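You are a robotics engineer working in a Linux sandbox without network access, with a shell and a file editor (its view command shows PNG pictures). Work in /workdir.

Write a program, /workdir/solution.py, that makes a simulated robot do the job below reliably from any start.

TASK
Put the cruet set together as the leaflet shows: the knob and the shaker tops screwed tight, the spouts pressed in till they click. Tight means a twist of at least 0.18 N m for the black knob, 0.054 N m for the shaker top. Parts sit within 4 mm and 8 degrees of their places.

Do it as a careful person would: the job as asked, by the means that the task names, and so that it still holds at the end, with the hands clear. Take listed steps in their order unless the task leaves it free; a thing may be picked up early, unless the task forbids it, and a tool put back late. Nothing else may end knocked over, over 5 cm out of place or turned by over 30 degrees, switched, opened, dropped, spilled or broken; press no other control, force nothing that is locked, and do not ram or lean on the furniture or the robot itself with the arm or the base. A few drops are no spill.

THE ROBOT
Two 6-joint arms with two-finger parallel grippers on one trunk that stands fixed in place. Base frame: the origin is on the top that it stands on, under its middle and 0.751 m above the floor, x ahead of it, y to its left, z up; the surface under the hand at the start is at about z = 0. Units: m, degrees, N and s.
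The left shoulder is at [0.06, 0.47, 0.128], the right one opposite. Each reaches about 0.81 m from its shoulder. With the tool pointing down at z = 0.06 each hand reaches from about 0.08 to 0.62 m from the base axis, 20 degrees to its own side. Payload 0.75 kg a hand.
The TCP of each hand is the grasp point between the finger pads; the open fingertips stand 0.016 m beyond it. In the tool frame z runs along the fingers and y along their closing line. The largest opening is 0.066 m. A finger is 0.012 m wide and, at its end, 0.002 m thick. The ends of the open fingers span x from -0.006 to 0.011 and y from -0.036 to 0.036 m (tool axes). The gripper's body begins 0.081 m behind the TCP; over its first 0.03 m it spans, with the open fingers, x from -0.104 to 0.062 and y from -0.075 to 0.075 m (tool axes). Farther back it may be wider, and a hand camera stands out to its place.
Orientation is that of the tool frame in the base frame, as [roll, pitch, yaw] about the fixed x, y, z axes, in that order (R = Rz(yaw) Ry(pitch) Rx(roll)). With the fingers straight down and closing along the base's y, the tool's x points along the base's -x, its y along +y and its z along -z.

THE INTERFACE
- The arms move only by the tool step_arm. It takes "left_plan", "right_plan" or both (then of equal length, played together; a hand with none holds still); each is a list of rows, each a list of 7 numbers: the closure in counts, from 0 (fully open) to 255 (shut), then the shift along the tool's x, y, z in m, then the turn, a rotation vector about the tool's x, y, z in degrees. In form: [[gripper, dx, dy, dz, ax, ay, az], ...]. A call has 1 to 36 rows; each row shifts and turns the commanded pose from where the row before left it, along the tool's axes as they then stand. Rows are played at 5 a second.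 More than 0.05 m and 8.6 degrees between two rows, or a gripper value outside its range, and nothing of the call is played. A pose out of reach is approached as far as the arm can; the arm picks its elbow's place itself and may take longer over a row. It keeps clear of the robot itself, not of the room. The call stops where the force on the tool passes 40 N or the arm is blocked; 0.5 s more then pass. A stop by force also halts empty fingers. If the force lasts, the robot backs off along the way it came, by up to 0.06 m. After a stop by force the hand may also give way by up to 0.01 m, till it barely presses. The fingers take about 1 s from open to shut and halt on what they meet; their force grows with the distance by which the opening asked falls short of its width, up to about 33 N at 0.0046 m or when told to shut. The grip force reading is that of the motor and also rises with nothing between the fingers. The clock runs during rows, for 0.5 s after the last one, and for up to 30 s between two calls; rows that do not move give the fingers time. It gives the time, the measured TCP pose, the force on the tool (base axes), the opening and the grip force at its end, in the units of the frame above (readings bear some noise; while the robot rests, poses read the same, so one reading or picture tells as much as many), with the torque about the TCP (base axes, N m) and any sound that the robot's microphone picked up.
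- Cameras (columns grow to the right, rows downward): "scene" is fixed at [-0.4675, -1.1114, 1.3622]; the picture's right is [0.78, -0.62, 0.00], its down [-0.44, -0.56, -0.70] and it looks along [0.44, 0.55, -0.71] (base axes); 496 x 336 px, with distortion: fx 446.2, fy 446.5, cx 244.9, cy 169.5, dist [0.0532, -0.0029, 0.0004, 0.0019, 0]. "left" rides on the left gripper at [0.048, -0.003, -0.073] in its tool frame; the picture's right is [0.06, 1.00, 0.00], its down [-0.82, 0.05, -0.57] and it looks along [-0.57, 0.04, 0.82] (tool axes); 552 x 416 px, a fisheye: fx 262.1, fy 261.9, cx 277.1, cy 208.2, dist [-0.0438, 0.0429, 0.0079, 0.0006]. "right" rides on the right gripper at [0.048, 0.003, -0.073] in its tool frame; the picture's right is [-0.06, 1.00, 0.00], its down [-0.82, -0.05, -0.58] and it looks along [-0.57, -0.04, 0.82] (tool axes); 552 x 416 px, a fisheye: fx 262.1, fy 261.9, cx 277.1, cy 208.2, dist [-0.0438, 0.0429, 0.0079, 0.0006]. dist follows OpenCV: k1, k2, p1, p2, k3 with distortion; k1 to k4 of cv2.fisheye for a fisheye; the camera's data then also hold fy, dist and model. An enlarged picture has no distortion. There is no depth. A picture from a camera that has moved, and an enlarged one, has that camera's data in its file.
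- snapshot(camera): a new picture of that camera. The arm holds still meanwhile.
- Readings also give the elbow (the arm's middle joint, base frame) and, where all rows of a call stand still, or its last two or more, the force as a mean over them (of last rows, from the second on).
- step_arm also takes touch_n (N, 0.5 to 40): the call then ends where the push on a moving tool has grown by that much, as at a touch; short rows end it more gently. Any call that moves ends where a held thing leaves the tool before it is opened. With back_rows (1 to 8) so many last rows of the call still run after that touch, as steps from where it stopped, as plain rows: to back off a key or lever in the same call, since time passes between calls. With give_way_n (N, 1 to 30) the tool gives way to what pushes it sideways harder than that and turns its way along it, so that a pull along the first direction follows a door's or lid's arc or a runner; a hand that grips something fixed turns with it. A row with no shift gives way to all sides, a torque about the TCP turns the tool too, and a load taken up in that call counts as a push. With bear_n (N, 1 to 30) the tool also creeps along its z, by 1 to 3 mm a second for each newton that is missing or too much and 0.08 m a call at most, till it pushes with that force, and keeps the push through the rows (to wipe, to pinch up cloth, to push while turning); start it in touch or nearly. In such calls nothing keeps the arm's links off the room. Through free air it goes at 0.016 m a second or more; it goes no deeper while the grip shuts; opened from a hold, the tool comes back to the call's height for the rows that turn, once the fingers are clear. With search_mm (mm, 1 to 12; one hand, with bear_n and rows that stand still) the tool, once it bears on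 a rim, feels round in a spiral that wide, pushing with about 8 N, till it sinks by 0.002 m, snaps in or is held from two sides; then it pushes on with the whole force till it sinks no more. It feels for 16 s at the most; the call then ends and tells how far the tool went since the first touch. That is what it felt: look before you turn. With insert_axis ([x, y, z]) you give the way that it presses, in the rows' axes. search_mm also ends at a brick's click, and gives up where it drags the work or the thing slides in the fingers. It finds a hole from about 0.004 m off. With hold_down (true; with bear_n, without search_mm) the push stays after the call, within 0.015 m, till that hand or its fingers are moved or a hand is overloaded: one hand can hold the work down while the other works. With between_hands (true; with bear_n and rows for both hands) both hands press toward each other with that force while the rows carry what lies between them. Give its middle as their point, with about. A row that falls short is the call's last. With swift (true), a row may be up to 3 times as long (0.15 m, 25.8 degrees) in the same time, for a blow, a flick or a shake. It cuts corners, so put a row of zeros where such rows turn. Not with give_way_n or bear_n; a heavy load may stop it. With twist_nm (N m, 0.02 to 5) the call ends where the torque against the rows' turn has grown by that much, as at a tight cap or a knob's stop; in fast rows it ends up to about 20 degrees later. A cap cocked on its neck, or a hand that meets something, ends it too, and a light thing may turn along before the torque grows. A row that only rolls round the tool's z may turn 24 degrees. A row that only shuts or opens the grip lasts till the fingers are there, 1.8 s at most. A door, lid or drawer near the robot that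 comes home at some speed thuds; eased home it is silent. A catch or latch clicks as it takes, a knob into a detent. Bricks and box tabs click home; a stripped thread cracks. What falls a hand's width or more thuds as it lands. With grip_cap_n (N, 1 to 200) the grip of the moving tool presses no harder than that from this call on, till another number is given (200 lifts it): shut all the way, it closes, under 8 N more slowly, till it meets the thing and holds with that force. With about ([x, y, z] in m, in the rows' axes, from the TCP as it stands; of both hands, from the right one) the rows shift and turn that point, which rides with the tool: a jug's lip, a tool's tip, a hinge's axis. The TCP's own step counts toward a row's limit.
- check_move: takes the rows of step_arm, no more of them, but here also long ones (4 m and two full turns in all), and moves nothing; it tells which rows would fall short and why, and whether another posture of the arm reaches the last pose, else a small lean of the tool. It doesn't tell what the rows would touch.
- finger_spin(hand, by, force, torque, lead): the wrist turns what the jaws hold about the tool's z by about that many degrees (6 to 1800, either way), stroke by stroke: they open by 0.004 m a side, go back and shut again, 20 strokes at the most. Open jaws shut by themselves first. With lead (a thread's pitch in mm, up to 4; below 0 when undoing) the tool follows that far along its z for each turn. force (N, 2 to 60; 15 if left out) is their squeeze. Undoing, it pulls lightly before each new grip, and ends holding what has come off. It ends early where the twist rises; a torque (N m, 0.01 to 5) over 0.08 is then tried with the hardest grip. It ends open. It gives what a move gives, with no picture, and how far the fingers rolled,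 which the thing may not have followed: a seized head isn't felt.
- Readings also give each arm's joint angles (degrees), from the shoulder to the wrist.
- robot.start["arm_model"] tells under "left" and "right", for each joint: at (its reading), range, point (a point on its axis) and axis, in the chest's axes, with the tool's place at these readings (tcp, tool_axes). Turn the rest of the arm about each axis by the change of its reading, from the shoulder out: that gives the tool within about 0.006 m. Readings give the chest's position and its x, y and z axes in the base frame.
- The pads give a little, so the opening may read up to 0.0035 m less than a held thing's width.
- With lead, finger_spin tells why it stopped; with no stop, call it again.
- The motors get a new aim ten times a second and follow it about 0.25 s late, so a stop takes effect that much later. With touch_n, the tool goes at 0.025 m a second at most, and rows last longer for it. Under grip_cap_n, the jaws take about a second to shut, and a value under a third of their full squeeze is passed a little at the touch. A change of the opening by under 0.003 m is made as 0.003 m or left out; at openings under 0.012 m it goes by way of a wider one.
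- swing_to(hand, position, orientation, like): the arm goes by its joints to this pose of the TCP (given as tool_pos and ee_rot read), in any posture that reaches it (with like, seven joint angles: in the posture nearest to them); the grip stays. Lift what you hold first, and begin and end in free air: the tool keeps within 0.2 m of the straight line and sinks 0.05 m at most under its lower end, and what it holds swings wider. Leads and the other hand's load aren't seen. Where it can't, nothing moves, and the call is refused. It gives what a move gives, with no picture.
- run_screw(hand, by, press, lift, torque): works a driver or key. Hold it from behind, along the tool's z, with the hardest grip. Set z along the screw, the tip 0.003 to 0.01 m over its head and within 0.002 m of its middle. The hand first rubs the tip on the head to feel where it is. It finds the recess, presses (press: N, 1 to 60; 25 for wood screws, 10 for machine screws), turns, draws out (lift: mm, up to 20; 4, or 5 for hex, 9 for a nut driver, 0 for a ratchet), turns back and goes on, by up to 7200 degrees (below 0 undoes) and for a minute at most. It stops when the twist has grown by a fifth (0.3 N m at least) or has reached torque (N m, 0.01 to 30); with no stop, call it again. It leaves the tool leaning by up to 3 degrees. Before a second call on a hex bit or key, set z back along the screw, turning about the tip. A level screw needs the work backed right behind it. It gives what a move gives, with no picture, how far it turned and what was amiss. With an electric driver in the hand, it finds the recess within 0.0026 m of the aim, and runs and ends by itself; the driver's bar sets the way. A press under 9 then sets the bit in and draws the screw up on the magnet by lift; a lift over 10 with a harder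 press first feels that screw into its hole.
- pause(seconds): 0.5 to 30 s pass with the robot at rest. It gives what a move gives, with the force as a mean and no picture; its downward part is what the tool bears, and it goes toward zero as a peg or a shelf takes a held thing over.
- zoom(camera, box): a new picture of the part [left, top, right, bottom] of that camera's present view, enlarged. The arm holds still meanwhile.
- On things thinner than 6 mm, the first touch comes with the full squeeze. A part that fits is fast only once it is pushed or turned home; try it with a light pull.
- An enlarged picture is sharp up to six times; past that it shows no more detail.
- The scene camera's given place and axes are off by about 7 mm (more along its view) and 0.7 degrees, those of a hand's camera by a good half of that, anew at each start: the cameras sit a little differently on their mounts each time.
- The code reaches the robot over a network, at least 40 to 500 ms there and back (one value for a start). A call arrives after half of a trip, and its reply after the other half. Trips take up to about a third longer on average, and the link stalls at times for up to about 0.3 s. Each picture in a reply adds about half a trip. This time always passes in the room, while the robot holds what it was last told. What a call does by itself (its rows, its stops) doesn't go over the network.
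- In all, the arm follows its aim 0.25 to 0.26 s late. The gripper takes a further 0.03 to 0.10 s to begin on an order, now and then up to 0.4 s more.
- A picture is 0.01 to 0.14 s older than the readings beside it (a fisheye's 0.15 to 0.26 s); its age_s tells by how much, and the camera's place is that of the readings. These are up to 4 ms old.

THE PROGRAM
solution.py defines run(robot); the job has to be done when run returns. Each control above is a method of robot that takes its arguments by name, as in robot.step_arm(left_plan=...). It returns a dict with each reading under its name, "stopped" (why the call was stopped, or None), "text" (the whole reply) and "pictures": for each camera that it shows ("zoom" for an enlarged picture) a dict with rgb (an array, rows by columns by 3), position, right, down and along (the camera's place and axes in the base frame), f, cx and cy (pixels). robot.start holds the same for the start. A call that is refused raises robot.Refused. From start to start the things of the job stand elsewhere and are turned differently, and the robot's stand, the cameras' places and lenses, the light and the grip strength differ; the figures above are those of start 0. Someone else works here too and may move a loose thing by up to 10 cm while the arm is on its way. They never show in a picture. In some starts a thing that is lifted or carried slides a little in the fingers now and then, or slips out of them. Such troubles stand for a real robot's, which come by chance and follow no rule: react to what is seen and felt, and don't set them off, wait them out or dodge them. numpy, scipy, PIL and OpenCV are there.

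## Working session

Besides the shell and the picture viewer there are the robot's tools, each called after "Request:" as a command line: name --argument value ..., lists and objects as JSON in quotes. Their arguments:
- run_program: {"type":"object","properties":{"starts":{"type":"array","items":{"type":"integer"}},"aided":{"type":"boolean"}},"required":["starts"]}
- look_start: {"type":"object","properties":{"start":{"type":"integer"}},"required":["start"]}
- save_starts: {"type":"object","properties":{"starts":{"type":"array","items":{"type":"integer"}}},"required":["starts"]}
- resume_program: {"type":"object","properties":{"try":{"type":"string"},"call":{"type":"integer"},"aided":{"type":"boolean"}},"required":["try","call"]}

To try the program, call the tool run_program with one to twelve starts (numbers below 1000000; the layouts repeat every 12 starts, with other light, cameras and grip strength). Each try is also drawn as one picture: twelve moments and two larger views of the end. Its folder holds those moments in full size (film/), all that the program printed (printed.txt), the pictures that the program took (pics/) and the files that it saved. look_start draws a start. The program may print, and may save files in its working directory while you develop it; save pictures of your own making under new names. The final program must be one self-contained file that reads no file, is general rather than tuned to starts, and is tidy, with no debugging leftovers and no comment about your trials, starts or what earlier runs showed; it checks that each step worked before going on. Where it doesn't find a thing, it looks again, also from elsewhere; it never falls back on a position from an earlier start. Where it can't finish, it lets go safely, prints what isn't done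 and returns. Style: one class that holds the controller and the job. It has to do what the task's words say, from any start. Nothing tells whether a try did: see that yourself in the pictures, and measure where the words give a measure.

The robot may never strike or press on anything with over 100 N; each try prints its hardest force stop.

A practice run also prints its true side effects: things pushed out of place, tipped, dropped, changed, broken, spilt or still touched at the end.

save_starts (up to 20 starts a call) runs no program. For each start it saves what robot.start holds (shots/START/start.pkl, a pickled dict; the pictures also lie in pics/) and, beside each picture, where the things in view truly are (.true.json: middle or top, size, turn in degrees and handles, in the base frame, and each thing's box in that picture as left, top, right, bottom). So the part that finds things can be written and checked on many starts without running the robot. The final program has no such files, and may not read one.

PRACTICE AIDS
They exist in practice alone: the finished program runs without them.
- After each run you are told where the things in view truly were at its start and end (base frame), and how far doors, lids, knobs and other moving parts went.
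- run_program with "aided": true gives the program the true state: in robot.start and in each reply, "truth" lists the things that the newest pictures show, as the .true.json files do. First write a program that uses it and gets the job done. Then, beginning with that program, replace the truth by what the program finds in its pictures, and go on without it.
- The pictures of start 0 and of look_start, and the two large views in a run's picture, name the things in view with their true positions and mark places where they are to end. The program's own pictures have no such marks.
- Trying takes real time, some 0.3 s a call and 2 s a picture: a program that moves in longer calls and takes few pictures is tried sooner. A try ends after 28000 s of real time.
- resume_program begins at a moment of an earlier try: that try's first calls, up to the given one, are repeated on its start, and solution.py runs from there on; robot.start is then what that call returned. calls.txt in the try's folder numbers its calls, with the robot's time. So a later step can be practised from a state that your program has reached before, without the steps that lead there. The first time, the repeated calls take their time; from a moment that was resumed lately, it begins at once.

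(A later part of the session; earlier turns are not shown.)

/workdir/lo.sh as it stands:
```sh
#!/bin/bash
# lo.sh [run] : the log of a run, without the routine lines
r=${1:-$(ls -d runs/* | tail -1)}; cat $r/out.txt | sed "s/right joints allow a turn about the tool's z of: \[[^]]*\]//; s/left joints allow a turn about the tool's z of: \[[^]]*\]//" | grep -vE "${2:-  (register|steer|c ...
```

Request:
resume_program --try "037_start0" --call 882 --aided true

```text
start 0: the program ran to its end; ended at 6488 s after 1830 calls; force stops 0; side effects: cruet liner is still touched; picture: runs/038_start0/film.png
truly, at the start (base frame, m): cruet stand middle [0.282, 0.007, 0.091], turned -92.0 degrees; holed rack middle [0.376, 0.29, 0.036], turned -90.0 degrees; wooden stem middle [0.274, 0.39, 0.058], turned -90.0 degrees; white collar middle [0.269, 0.325, 0.015], turned -90.0 degrees; oil bottle middle [0.419, -0.165, 0.064], turned 56.0 degrees; vinegar bottle middle [0.437, -0.453, 0.022], turned -177.0 degrees; salt caster middle [0.339, -0.18, 0.044], turned -75.0 degrees; pepper caster middle [0.324, -0.256, 0.044], turned 153.0 degrees; sugar caster middle [0.12, -0.344, 0.018], turned -87.0 degrees; mustard pot middle [0.49, -0.246, 0.018], turned -88.0 degrees; blue liner middle [0.257, 0.211, 0.037], turned 113.0 degrees; mustard lid middle [0.205, 0.168, 0.018], turned -93.0 degrees; mustard dipper middle [0.219, -0.34, 0.05], turned -90.0 degrees; black knob middle [0.269, 0.26, 0.027], turned -90.0 degrees; pouring spout middle [0.285, -0.339, 0.022], turned -114.0 degrees; pouring spout middle [0.251, -0.241, 0.022], turned 102.0 degrees
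truly, at the end (base frame, m): cruet stand middle [0.259, 0.012, 0.091], turned -96.0 degrees; holed rack middle [0.259, 0.011, 0.04], turned -95.0 degrees; wooden stem middle [0.271, 0.01, 0.113], turned 153.0 degrees; white collar middle [0.271, 0.01, 0.166], turned -80.0 degrees; oil bottle middle [0.298, 0.079, 0.068], turned -5.0 degrees; vinegar bottle middle [0.287, -0.063, 0.068], turned -151.0 degrees; salt caster middle [0.227, 0.094, 0.048], turned -142.0 degrees; pepper caster middle [0.222, 0.042, 0.048], turned -68.0 degrees; sugar caster middle [0.217, -0.011, 0.048], turned 155.0 degrees; mustard pot middle [0.312, 0.414, 0.229], turned -81.0 degrees; blue liner middle [0.306, 0.418, 0.271], turned -158.0 degrees; mustard lid middle [0.205, 0.168, 0.018], turned -93.0 degrees; mustard dipper middle [0.219, -0.34, 0.05], turned -90.0 degrees; black knob middle [0.271, 0.011, 0.188], turned -134.0 degrees; pouring spout middle [0.298, 0.079, 0.134], turned -139.0 degrees; pouring spout middle [0.287, -0.063, 0.134], turned -39.0 degrees
Setback: the rack is nowhere to be seen
Setback: the liner cannot be put in place as it was held
Setback: the liner cannot be put in place as it was held
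Setback: the rack is nowhere to be seen
Setback: the liner does not go into its place
```

```bash
cd /workdir && ./lo.sh "" "  (register|steer|screw_ti|reach_for|check_gri) " | head -90
```

```text
[882 1644s c1] ===== pot 0
[886 1652s c2]    inspect rack NO VIEWS
[886 1652s c2] SEARCH ['rack']
[907 1714s c19]    inspect rack merit 0.16 lead 0.00 sup 0.20 d [-11.5  -2.1   0.1] tilt 0 TRUE [14.3  0.4 -0.5] tilt 0
[911 1725s c21]    inspect rack merit 0.15 lead 0.00 sup 0.22 d [ 0.2  1.7 -6. ] tilt 0 TRUE [ -7.8 -12.2  18.1] tilt 0
[915 1735s c22]    inspect stand merit 0.13 lead 0.00 sup 0.28 d [ 7.8 -5.   7.5] tilt 0 TRUE [ -70.8 -478.2   -8.5] tilt 0
[919 1748s c24]    inspect rack merit 0.12 lead 0.00 sup 0.21 d [0.9 2.8 1.7] tilt 0 TRUE [ 29.9 -72.    2.7] tilt 0
[923 1790s c85]    inspect salt merit 0.16 lead 0.04 sup 0.28 d [10.5  8.8 10.2] tilt 62 TRUE [-301.5  -41.3  -15.7] tilt 0
[927 1801s c87]    inspect top merit 0.19 lead 0.02 sup 0.28 d [ 2.6 11.5  2.2] tilt 90 TRUE [-121.3 -464.2   62.9] tilt 0
[931 1812s c88]    inspect salt merit 0.12 lead 0.06 sup 0.29 d [10.5  1.1 11.8] tilt 53 TRUE [-301.7  -14.8   -4.6] tilt 0
[935 1823s c90]    inspect top merit 0.22 lead 0.04 sup 0.36 d [ 2.8  0.5 -2.6] tilt 64 TRUE [-2.2  6.9 66.3] tilt 0
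[937 1827s c91]    inspect top merit 0.18 lead 0.04 sup 0.32 d [-0.9  0.5 -0.4] tilt 65 TRUE [-1.3  6.4 66.7] tilt 0
[941 1838s c92]    inspect stem merit 0.23 lead 0.01 sup 0.49 d [-5.8 -2.2  2.5] tilt 91 TRUE [ -28.1 -424.4  100.7] tilt 0
[943 1841s c93]    inspect stem merit 0.23 lead 0.00 sup 0.50 d [-6.8  1.6 -1.8] tilt 90 TRUE [ -21.3 -426.1  102.4] tilt 0
[947 1852s c95]    inspect oil merit 0.23 lead 0.02 sup 0.38 d [-4.1  4.  -5.9] tilt 180 TRUE [ 4.5 -1.3 17.2] tilt 0
[949 1857s c96]    inspect oil merit 0.28 lead 0.04 sup 0.39 d [ 0.5 -1.3  2.3] tilt 180 TRUE [ 4.  -0.  14.9] tilt 0
[954 1874s c97]    inspect spout merit 0.17 lead 0.05 sup 0.24 d [ -0.3 -11.    0.8] tilt 18 TRUE [ 86.5 -42.3 107.8] tilt 0
[958 1886s c98]    inspect salt merit 0.26 lead 0.11 sup 0.46 d [-2.6 -0.9 -0.6] tilt 179 TRUE [ 2.8  0.4 12.3] tilt 0
[960 1891s c99]    inspect salt merit 0.24 lead 0.15 sup 0.51 d [-0.1 -1.9  0.3] tilt 178 TRUE [ 2.9  2.4 11.9] tilt 0
[964 1902s c101]    inspect top merit 0.25 lead 0.01 sup 0.39 d [10.7 -0.7  3.8] tilt 69 TRUE [ 12.5 102.6  63.2] tilt 0
[966 1907s c102]    inspect top merit 0.27 lead 0.12 sup 0.41 d [-1.1 -4.  -2. ] tilt 16 TRUE [ 13.6 106.6  65.3] tilt 0
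[970 1917s c104]    inspect spout merit 0.21 lead 0.12 sup 0.27 d [9.1 8.1 2. ] tilt 19 TRUE [ 91.6   2.1 109.4] tilt 0
[972 1921s c104]    inspect spout merit 0.18 lead 0.08 sup 0.23 d [ 6.3 -6.1 -0.9] tilt 6 TRUE [ 85.3   8.2 110.3] tilt 0
[976 1935s c106]    inspect top merit 0.31 lead 0.15 sup 0.40 d [-6.3 -0.8  0.3] tilt 66 TRUE [31.8 20.7 60.1] tilt 0
[978 1938s c107]    inspect top merit 0.30 lead 0.18 sup 0.35 d [ 5.8 -2.4 -1.1] tilt 68 TRUE [26.  23.1 61.2] tilt 0
[982 1948s c108]    inspect top merit 0.21 lead 0.00 sup 0.27 d [9.4 3.5 4.4] tilt 17 TRUE [-38.6  84.   68.8] tilt 0
[985 1958s c110]    inspect top merit 0.19 lead 0.00 sup 0.24 d [ 0.9  0.1 -0.5] tilt 17 TRUE [-39.5  83.9  69.3] tilt 0
[990 1976s c111]    inspect knob merit 0.13 lead 0.04 sup 0.34 d [-7.8 -5.5 -2. ] tilt 92 TRUE [113.5 -75.  172.4] tilt 0
[994 1986s c113]    inspect top merit 0.24 lead 0.11 sup 0.35 d [ 4.2 -9.5 -2.4] tilt 61 TRUE [ 13.6 107.7  60.9] tilt 0
[996 1991s c114]    inspect top merit 0.22 lead 0.08 sup 0.31 d [-0.7 -0.5  1.3] tilt 59 TRUE [ 14.3 108.2  59.6] tilt 0
[1000 2004s c115]    inspect collar merit 0.19 lead 0.01 sup 0.29 d [-1.3 -0.5 -0.1] tilt 159 TRUE [ 46.2 -77.6 155.3] tilt 0
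[1004 2015s c116]    inspect oil merit 0.11 lead 0.04 sup 0.21 d [13.6  3.8  6.4] tilt 68 TRUE [-175.8 -167.4   29.3] tilt 0
[1008 2026s c118]    inspect knob merit 0.18 lead 0.09 sup 0.33 d [-5.9 -4.9 -5.6] tilt 68 TRUE [143.3 -77.6 172.9] tilt 0
[1012 2036s c119]    inspect top merit 0.15 lead 0.02 sup 0.25 d [11.2  4.1 -4.7] tilt 91 TRUE [-350.3 -343.3   66.7] tilt 0
[1016 2049s c120]    inspect salt merit 0.18 lead 0.07 sup 0.35 d [2.  3.6 0.1] tilt 160 TRUE [-90.5  -7.3  11.9] tilt 0
[1020 2061s c122]    inspect stem merit 0.20 lead 0.03 sup 0.47 d [-6.2  0.1  0.2] tilt 90 TRUE [-161.1 -135.4   95.3] tilt 0
[1024 2068s c123]    inspect stem merit 0.20 lead 0.01 sup 0.39 d [-0.7  0.4 -2.7] tilt 88 TRUE [-178.5 -136.9   94.8] tilt 0
[1028 2082s c124]    inspect pepper merit 0.22 lead 0.04 sup 0.46 d [-1.2 -2.8  2.1] tilt 98 TRUE [ 82.9 -46.7  28.5] tilt 0
[1030 2088s c125]    inspect pepper merit 0.14 lead 0.02 sup 0.36 d [-1.7 -3.2 -2.4] tilt 94 TRUE [ 84.7 -43.5  30.9] tilt 0
[1034 2100s c127]    inspect vinegar merit 0.18 lead 0.06 sup 0.37 d [ 6.3  8.  -2.4] tilt 160 TRUE [20.9 23.9 12.6] tilt 0
[1038 2109s c128]    inspect spout merit 0.14 lead 0.09 sup 0.24 d [-3.3  0.7 -2.8] tilt 22 TRUE [ 28.9   0.7 112. ] tilt 0
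[1042 2121s c130]    inspect top merit 0.34 lead 0.18 sup 0.43 d [0.7 6.9 4.9] tilt 62 TRUE [-66.1  -4.   60. ] tilt 0
[1044 2124s c130]    inspect top merit 0.17 lead 0.03 sup 0.23 d [-3.6  1.7 -8.9] tilt 18 TRUE [-62.5  -5.6  68.9] tilt 0
[1048 2137s c132]    inspect stem merit 0.15 lead 0.07 sup 0.33 d [-5.  -5.4  6.2] tilt 92 TRUE [-182.3 -386.3   96.3] tilt 0
[1052 2146s c133]    inspect pepper merit 0.15 lead 0.09 sup 0.26 d [ -1.4 -11.6   1.2] tilt 110 TRUE [-124.7 -480.5   23.4] tilt 0
[1056 2158s c135]    inspect top merit 0.23 lead 0.06 sup 0.34 d [ 5.8 -4.4 -1.7] tilt 87 TRUE [-50.7  20.   64.4] tilt 0
[1058 2165s c136]    inspect top merit 0.17 lead 0.09 sup 0.32 d [ 2.7  0.1 -9.8] tilt 7 TRUE [-53.4  19.9  74.2] tilt 0
[1062 2176s c137]    inspect stem merit 0.18 lead 0.13 sup 0.46 d [-8.7 -3.1 -1.9] tilt 91 TRUE [ -39.5 -115.8  103.3] tilt 0
[1066 2187s c138]    inspect top merit 0.20 lead 0.05 sup 0.27 d [-2.1 -3.8  0.7] tilt 113 TRUE [-295.2 -348.    64.1] tilt 0
[1070 2194s c139]    inspect spout merit 0.13 lead 0.08 sup 0.21 d [  0.1  -1.  -12. ] tilt 66 TRUE [-227.5 -371.8  119.2] tilt 0
[1074 2204s c141]    inspect salt merit 0.16 lead 0.02 sup 0.26 d [-4.9  2.5 -8. ] tilt 66 TRUE [-23.3 -11.5  19.4] tilt 0
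[1078 2213s c142]    inspect top merit 0.16 lead 0.02 sup 0.26 d [-3.3 -5.8  3.4] tilt 92 TRUE [ -58.9 -395.6   64.1] tilt 0
[1082 2221s c143]    inspect top merit 0.19 lead 0.02 sup 0.28 d [-9.4  2.6 -1.5] tilt 158 TRUE [-27.5 148.2  73.5] tilt 0
[1086 2233s c145]    inspect stem merit 0.09 lead 0.02 sup 0.29 d [-2.9 -4.6  1.9] tilt 111 TRUE [-215.1 -160.2   80.3] tilt 0
[1090 2246s c146]    inspect knob merit 0.23 lead 0.01 sup 0.43 d [ 7.2 -3.9  0.3] tilt 68 TRUE [141.4 -76.  171.5] tilt 0
[1092 2251s c147]    inspect knob merit 0.18 lead 0.03 sup 0.34 d [ 5.  -0.1  1.1] tilt 97 TRUE [136.4 -75.9 170.4] tilt 0
[1096 2262s c148]    inspect knob merit 0.11 lead 0.01 sup 0.23 d [12.3 -0.2  1.3] tilt 70 TRUE [-270.  -433.8  170. ] tilt 0
[1100 2271s c149]    inspect oil merit 0.15 lead 0.05 sup 0.30 d [-11.3 -10.3   3.7] tilt 113 TRUE [-166.3 -226.2   29.2] tilt 0
[1104 2280s c150]    inspect top merit 0.21 lead 0.06 sup 0.26 d [-8.4 -3.6 -0.1] tilt 25 TRUE [-5.  11.8 68. ] tilt 0
[1108 2292s c152]    inspect salt merit 0.22 lead 0.04 sup 0.30 d [11.3 -2.6  1.9] tilt 161 TRUE [ 3.1 -6.8 10.7] tilt 0
[1110 2297s c152]    inspect salt merit 0.17 lead 0.06 sup 0.26 d [ 3.1  5.8 -2.7] tilt 159 TRUE [  0.  -12.6  13.4] tilt 0
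[1114 2306s c154]    inspect knob merit 0.10 lead 0.03 sup 0.24 d [ 4.1 -6.3  2.2] tilt 111 TRUE [-293.4 -422.2  167.3] tilt 0
[1118 2317s c155]    inspect oil merit 0.27 lead 0.08 sup 0.36 d [11.6  6.3 -4.7] tilt 178 TRUE [ 0.3  3.6 13.3] tilt 0
[1120 2322s c156]    inspect oil merit 0.21 lead 0.02 sup 0.30 d [-0.5  0.8 -2.3] tilt 179 TRUE [ 0.9  2.7 15.5] tilt 0
[1124 2331s c157]    inspect collar merit 0.13 lead 0.00 sup 0.19 d [ -0.1 -11.9  -3.4] tilt 112 TRUE [ 44.9 -77.1 148.7] tilt 0
[1128 2340s c158]    inspect knob merit 0.18 lead 0.01 sup 0.31 d [7.6 6.5 0.3] tilt 89 TRUE [ -76.5 -544.9  170.6] tilt 0
[1132 2348s c159]    inspect spout merit 0.14 lead 0.04 sup 0.20 d [1.9 1.1 0.3] tilt 21 TRUE [-236.4 -365.   110.2] tilt 0
[1136 2355s c160]    inspect stem merit 0.15 lead 0.05 sup 0.25 d [ 1.1 -2.1 -1.4] tilt 88 TRUE [-155.1 -535.3  102.7] tilt 0
[1140 2364s c161]    inspect vinegar merit 0.08 lead 0.04 sup 0.48 d [ -2.    5.2 -19.5] tilt 95 TRUE [78.  74.4 47.1] tilt 0
[1144 2375s c163]    inspect spout merit 0.14 lead 0.07 sup 0.20 d [-5.4  4.1 -2.6] tilt 20 TRUE [-254.9 -356.6  108.7] tilt 0
[1148 2386s c164]    inspect sugar merit 0.12 lead 0.03 sup 0.33 d [-0.5  6.1 -0.7] tilt 177 TRUE [  -6.2 -103.8   12.1] tilt 0
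[1152 2398s c165]    inspect top merit 0.21 lead 0.10 sup 0.25 d [0.5 5.5 3.5] tilt 65 TRUE [-24.9   8.6  60.9] tilt 0
[1154 2401s c166]    inspect top merit 0.20 lead 0.09 sup 0.23 d [ 0.4 -0.8 -0.3] tilt 66 TRUE [-25.3   9.4  61.2] tilt 0
[1158 2410s c167]    inspect stem merit 0.17 lead 0.01 sup 0.32 d [-11.1  -0.4  -5.9] tilt 90 TRUE [-177.5 -134.1  104. ] tilt 0
[1162 2420s c169]    inspect spout merit 0.15 lead 0.05 sup 0.21 d [6.6 5.7 0.1] tilt 19 TRUE [ -8.5 -14.  108.9] tilt 0
[1166 2428s c170]    inspect oil merit 0.11 lead 0.07 sup 0.23 d [-4.2  8.4  8.5] tilt 63 TRUE [-178.9 -165.6   22.5] tilt 0
[1170 2437s c171]    inspect knob merit 0.13 lead 0.04 sup 0.24 d [-2.4  3.8 -0.8] tilt 72 TRUE [ -67.6 -448.2  171.7] tilt 0
[1174 2448s c172]    inspect spout merit 0.16 lead 0.08 sup 0.22 d [ 9.9  4.9 -2.2] tilt 14 TRUE [ 51.8 -14.2 108. ] tilt 0
[1178 2456s c174]    inspect spout merit 0.21 lead 0.05 sup 0.28 d [ -2.4 -11.1  -3.1] tilt 2 TRUE [ 25.  -70.1 110.7] tilt 0
[1182 2467s c175]    inspect stem merit 0.11 lead 0.01 sup 0.38 d [ 4.  -4.3 -5.8] tilt 71 TRUE [-136.3 -135.3   82.5] tilt 0
[1186 2475s c176]    inspect oil merit 0.10 lead 0.06 sup 0.21 d [ 9.3  0.1 -4. ] tilt 111 TRUE [-168.1 -173.2   32.7] tilt 0
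[1190 2486s c177]    inspect pepper merit 0.13 lead 0.00 sup 0.25 d [-2.8  8.1  1.3] tilt 68 TRUE [-305.4 -401.    22.2] tilt 0
[1194 2496s c179]    inspect collar merit 0.30 lead 0.05 sup 0.39 d [-3.4  7.4  2.4] tilt 67 TRUE [ 55.2 -81.5 148.4] tilt 0
[1196 2500s c179]    inspect collar merit 0.20 lead 0.08 sup 0.39 d [0.1 1.1 2.4] tilt 64 TRUE [ 55.1 -82.7 146. ] tilt 0
[1200 2513s c181]    inspect collar merit 0.16 lead 0.00 sup 0.24 d [-0.6  1.2 -8.5] tilt 20 TRUE [-24.7 -75.2 156. ] tilt 0
[1204 2522s c182]    inspect spout merit 0.12 lead 0.01 sup 0.25 d [  3.3   3.9 -11. ] tilt 70 TRUE [   1.3 -412.   120.7] tilt 0
[1208 2534s c183]    inspect salt merit 0.18 lead 0.07 sup 0.25 d [ 7.1 -2.7 -2.5] tilt 107 TRUE [-0.2 17.6 23.7] tilt 0
[1212 2543s c184]    inspect sugar merit 0.14 lead 0.04 sup 0.37 d [-1.  -3.  -1.4] tilt 175 TRUE [  -8.8 -102.4   13.3] tilt 0
[1216 2551s c186]    inspect vinegar merit 0.08 lead 0.01 sup 0.31 d [-1.8 11.2  6.1] tilt 17 TRUE [34.  55.2  9.3] tilt 0
[1220 2561s c187]    inspect collar merit 0.13 lead 0.02 sup 0.21 d [ 5.1 -0.1  2.1] tilt 110 TRUE [ 55.3 -72.5 147. ] tilt 0
```

```bash
cd /workdir; wc -l src/*.py dev.py xf.py; cat mk.sh; cat xf.py; cat lo.sh
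```

```text
   189 src/a_head.py
   119 src/a_world.py
   328 src/a_x_shapes.py
   393 src/b_motion.py
   144 src/c_calib.py
   247 src/c_vision.py
   177 src/c_where.py
    58 src/d_survey.py
    97 src/e_grasp.py
   381 src/f_handle.py
    89 src/g_screw.py
   160 src/h_job.py
     4 src/z_run.py
   140 dev.py
     1 xf.py
  2527 total
#!/bin/bash
# mk.sh [experiment.py] [checkpoint]
cd /workdir; cat src/[a-y]*.py dev.py $1 > solution.py
if [ -n "$2" ]; then realpath $2 > resume.txt; else rm -f resume.txt; fi
python3 -m py_compile solution.py
run = harness(Dev.assemble)
#!/bin/bash
# lo.sh [run] : the log of a run, without the routine lines
r=${1:-$(ls -d runs/* | tail -1)}; cat $r/out.txt | sed "s/right joints allow a turn about the tool's z of: \[[^]]*\]//; s/left joints allow a turn about the tool's z of: \[[^]]*\]//" | grep -vE "${2:-  (register|steer|check_gr|check_grip|reach_for|sight_in|lower) }" | cut -c1-200; ls $r | grep ck_ | tr '\n' ' '
```

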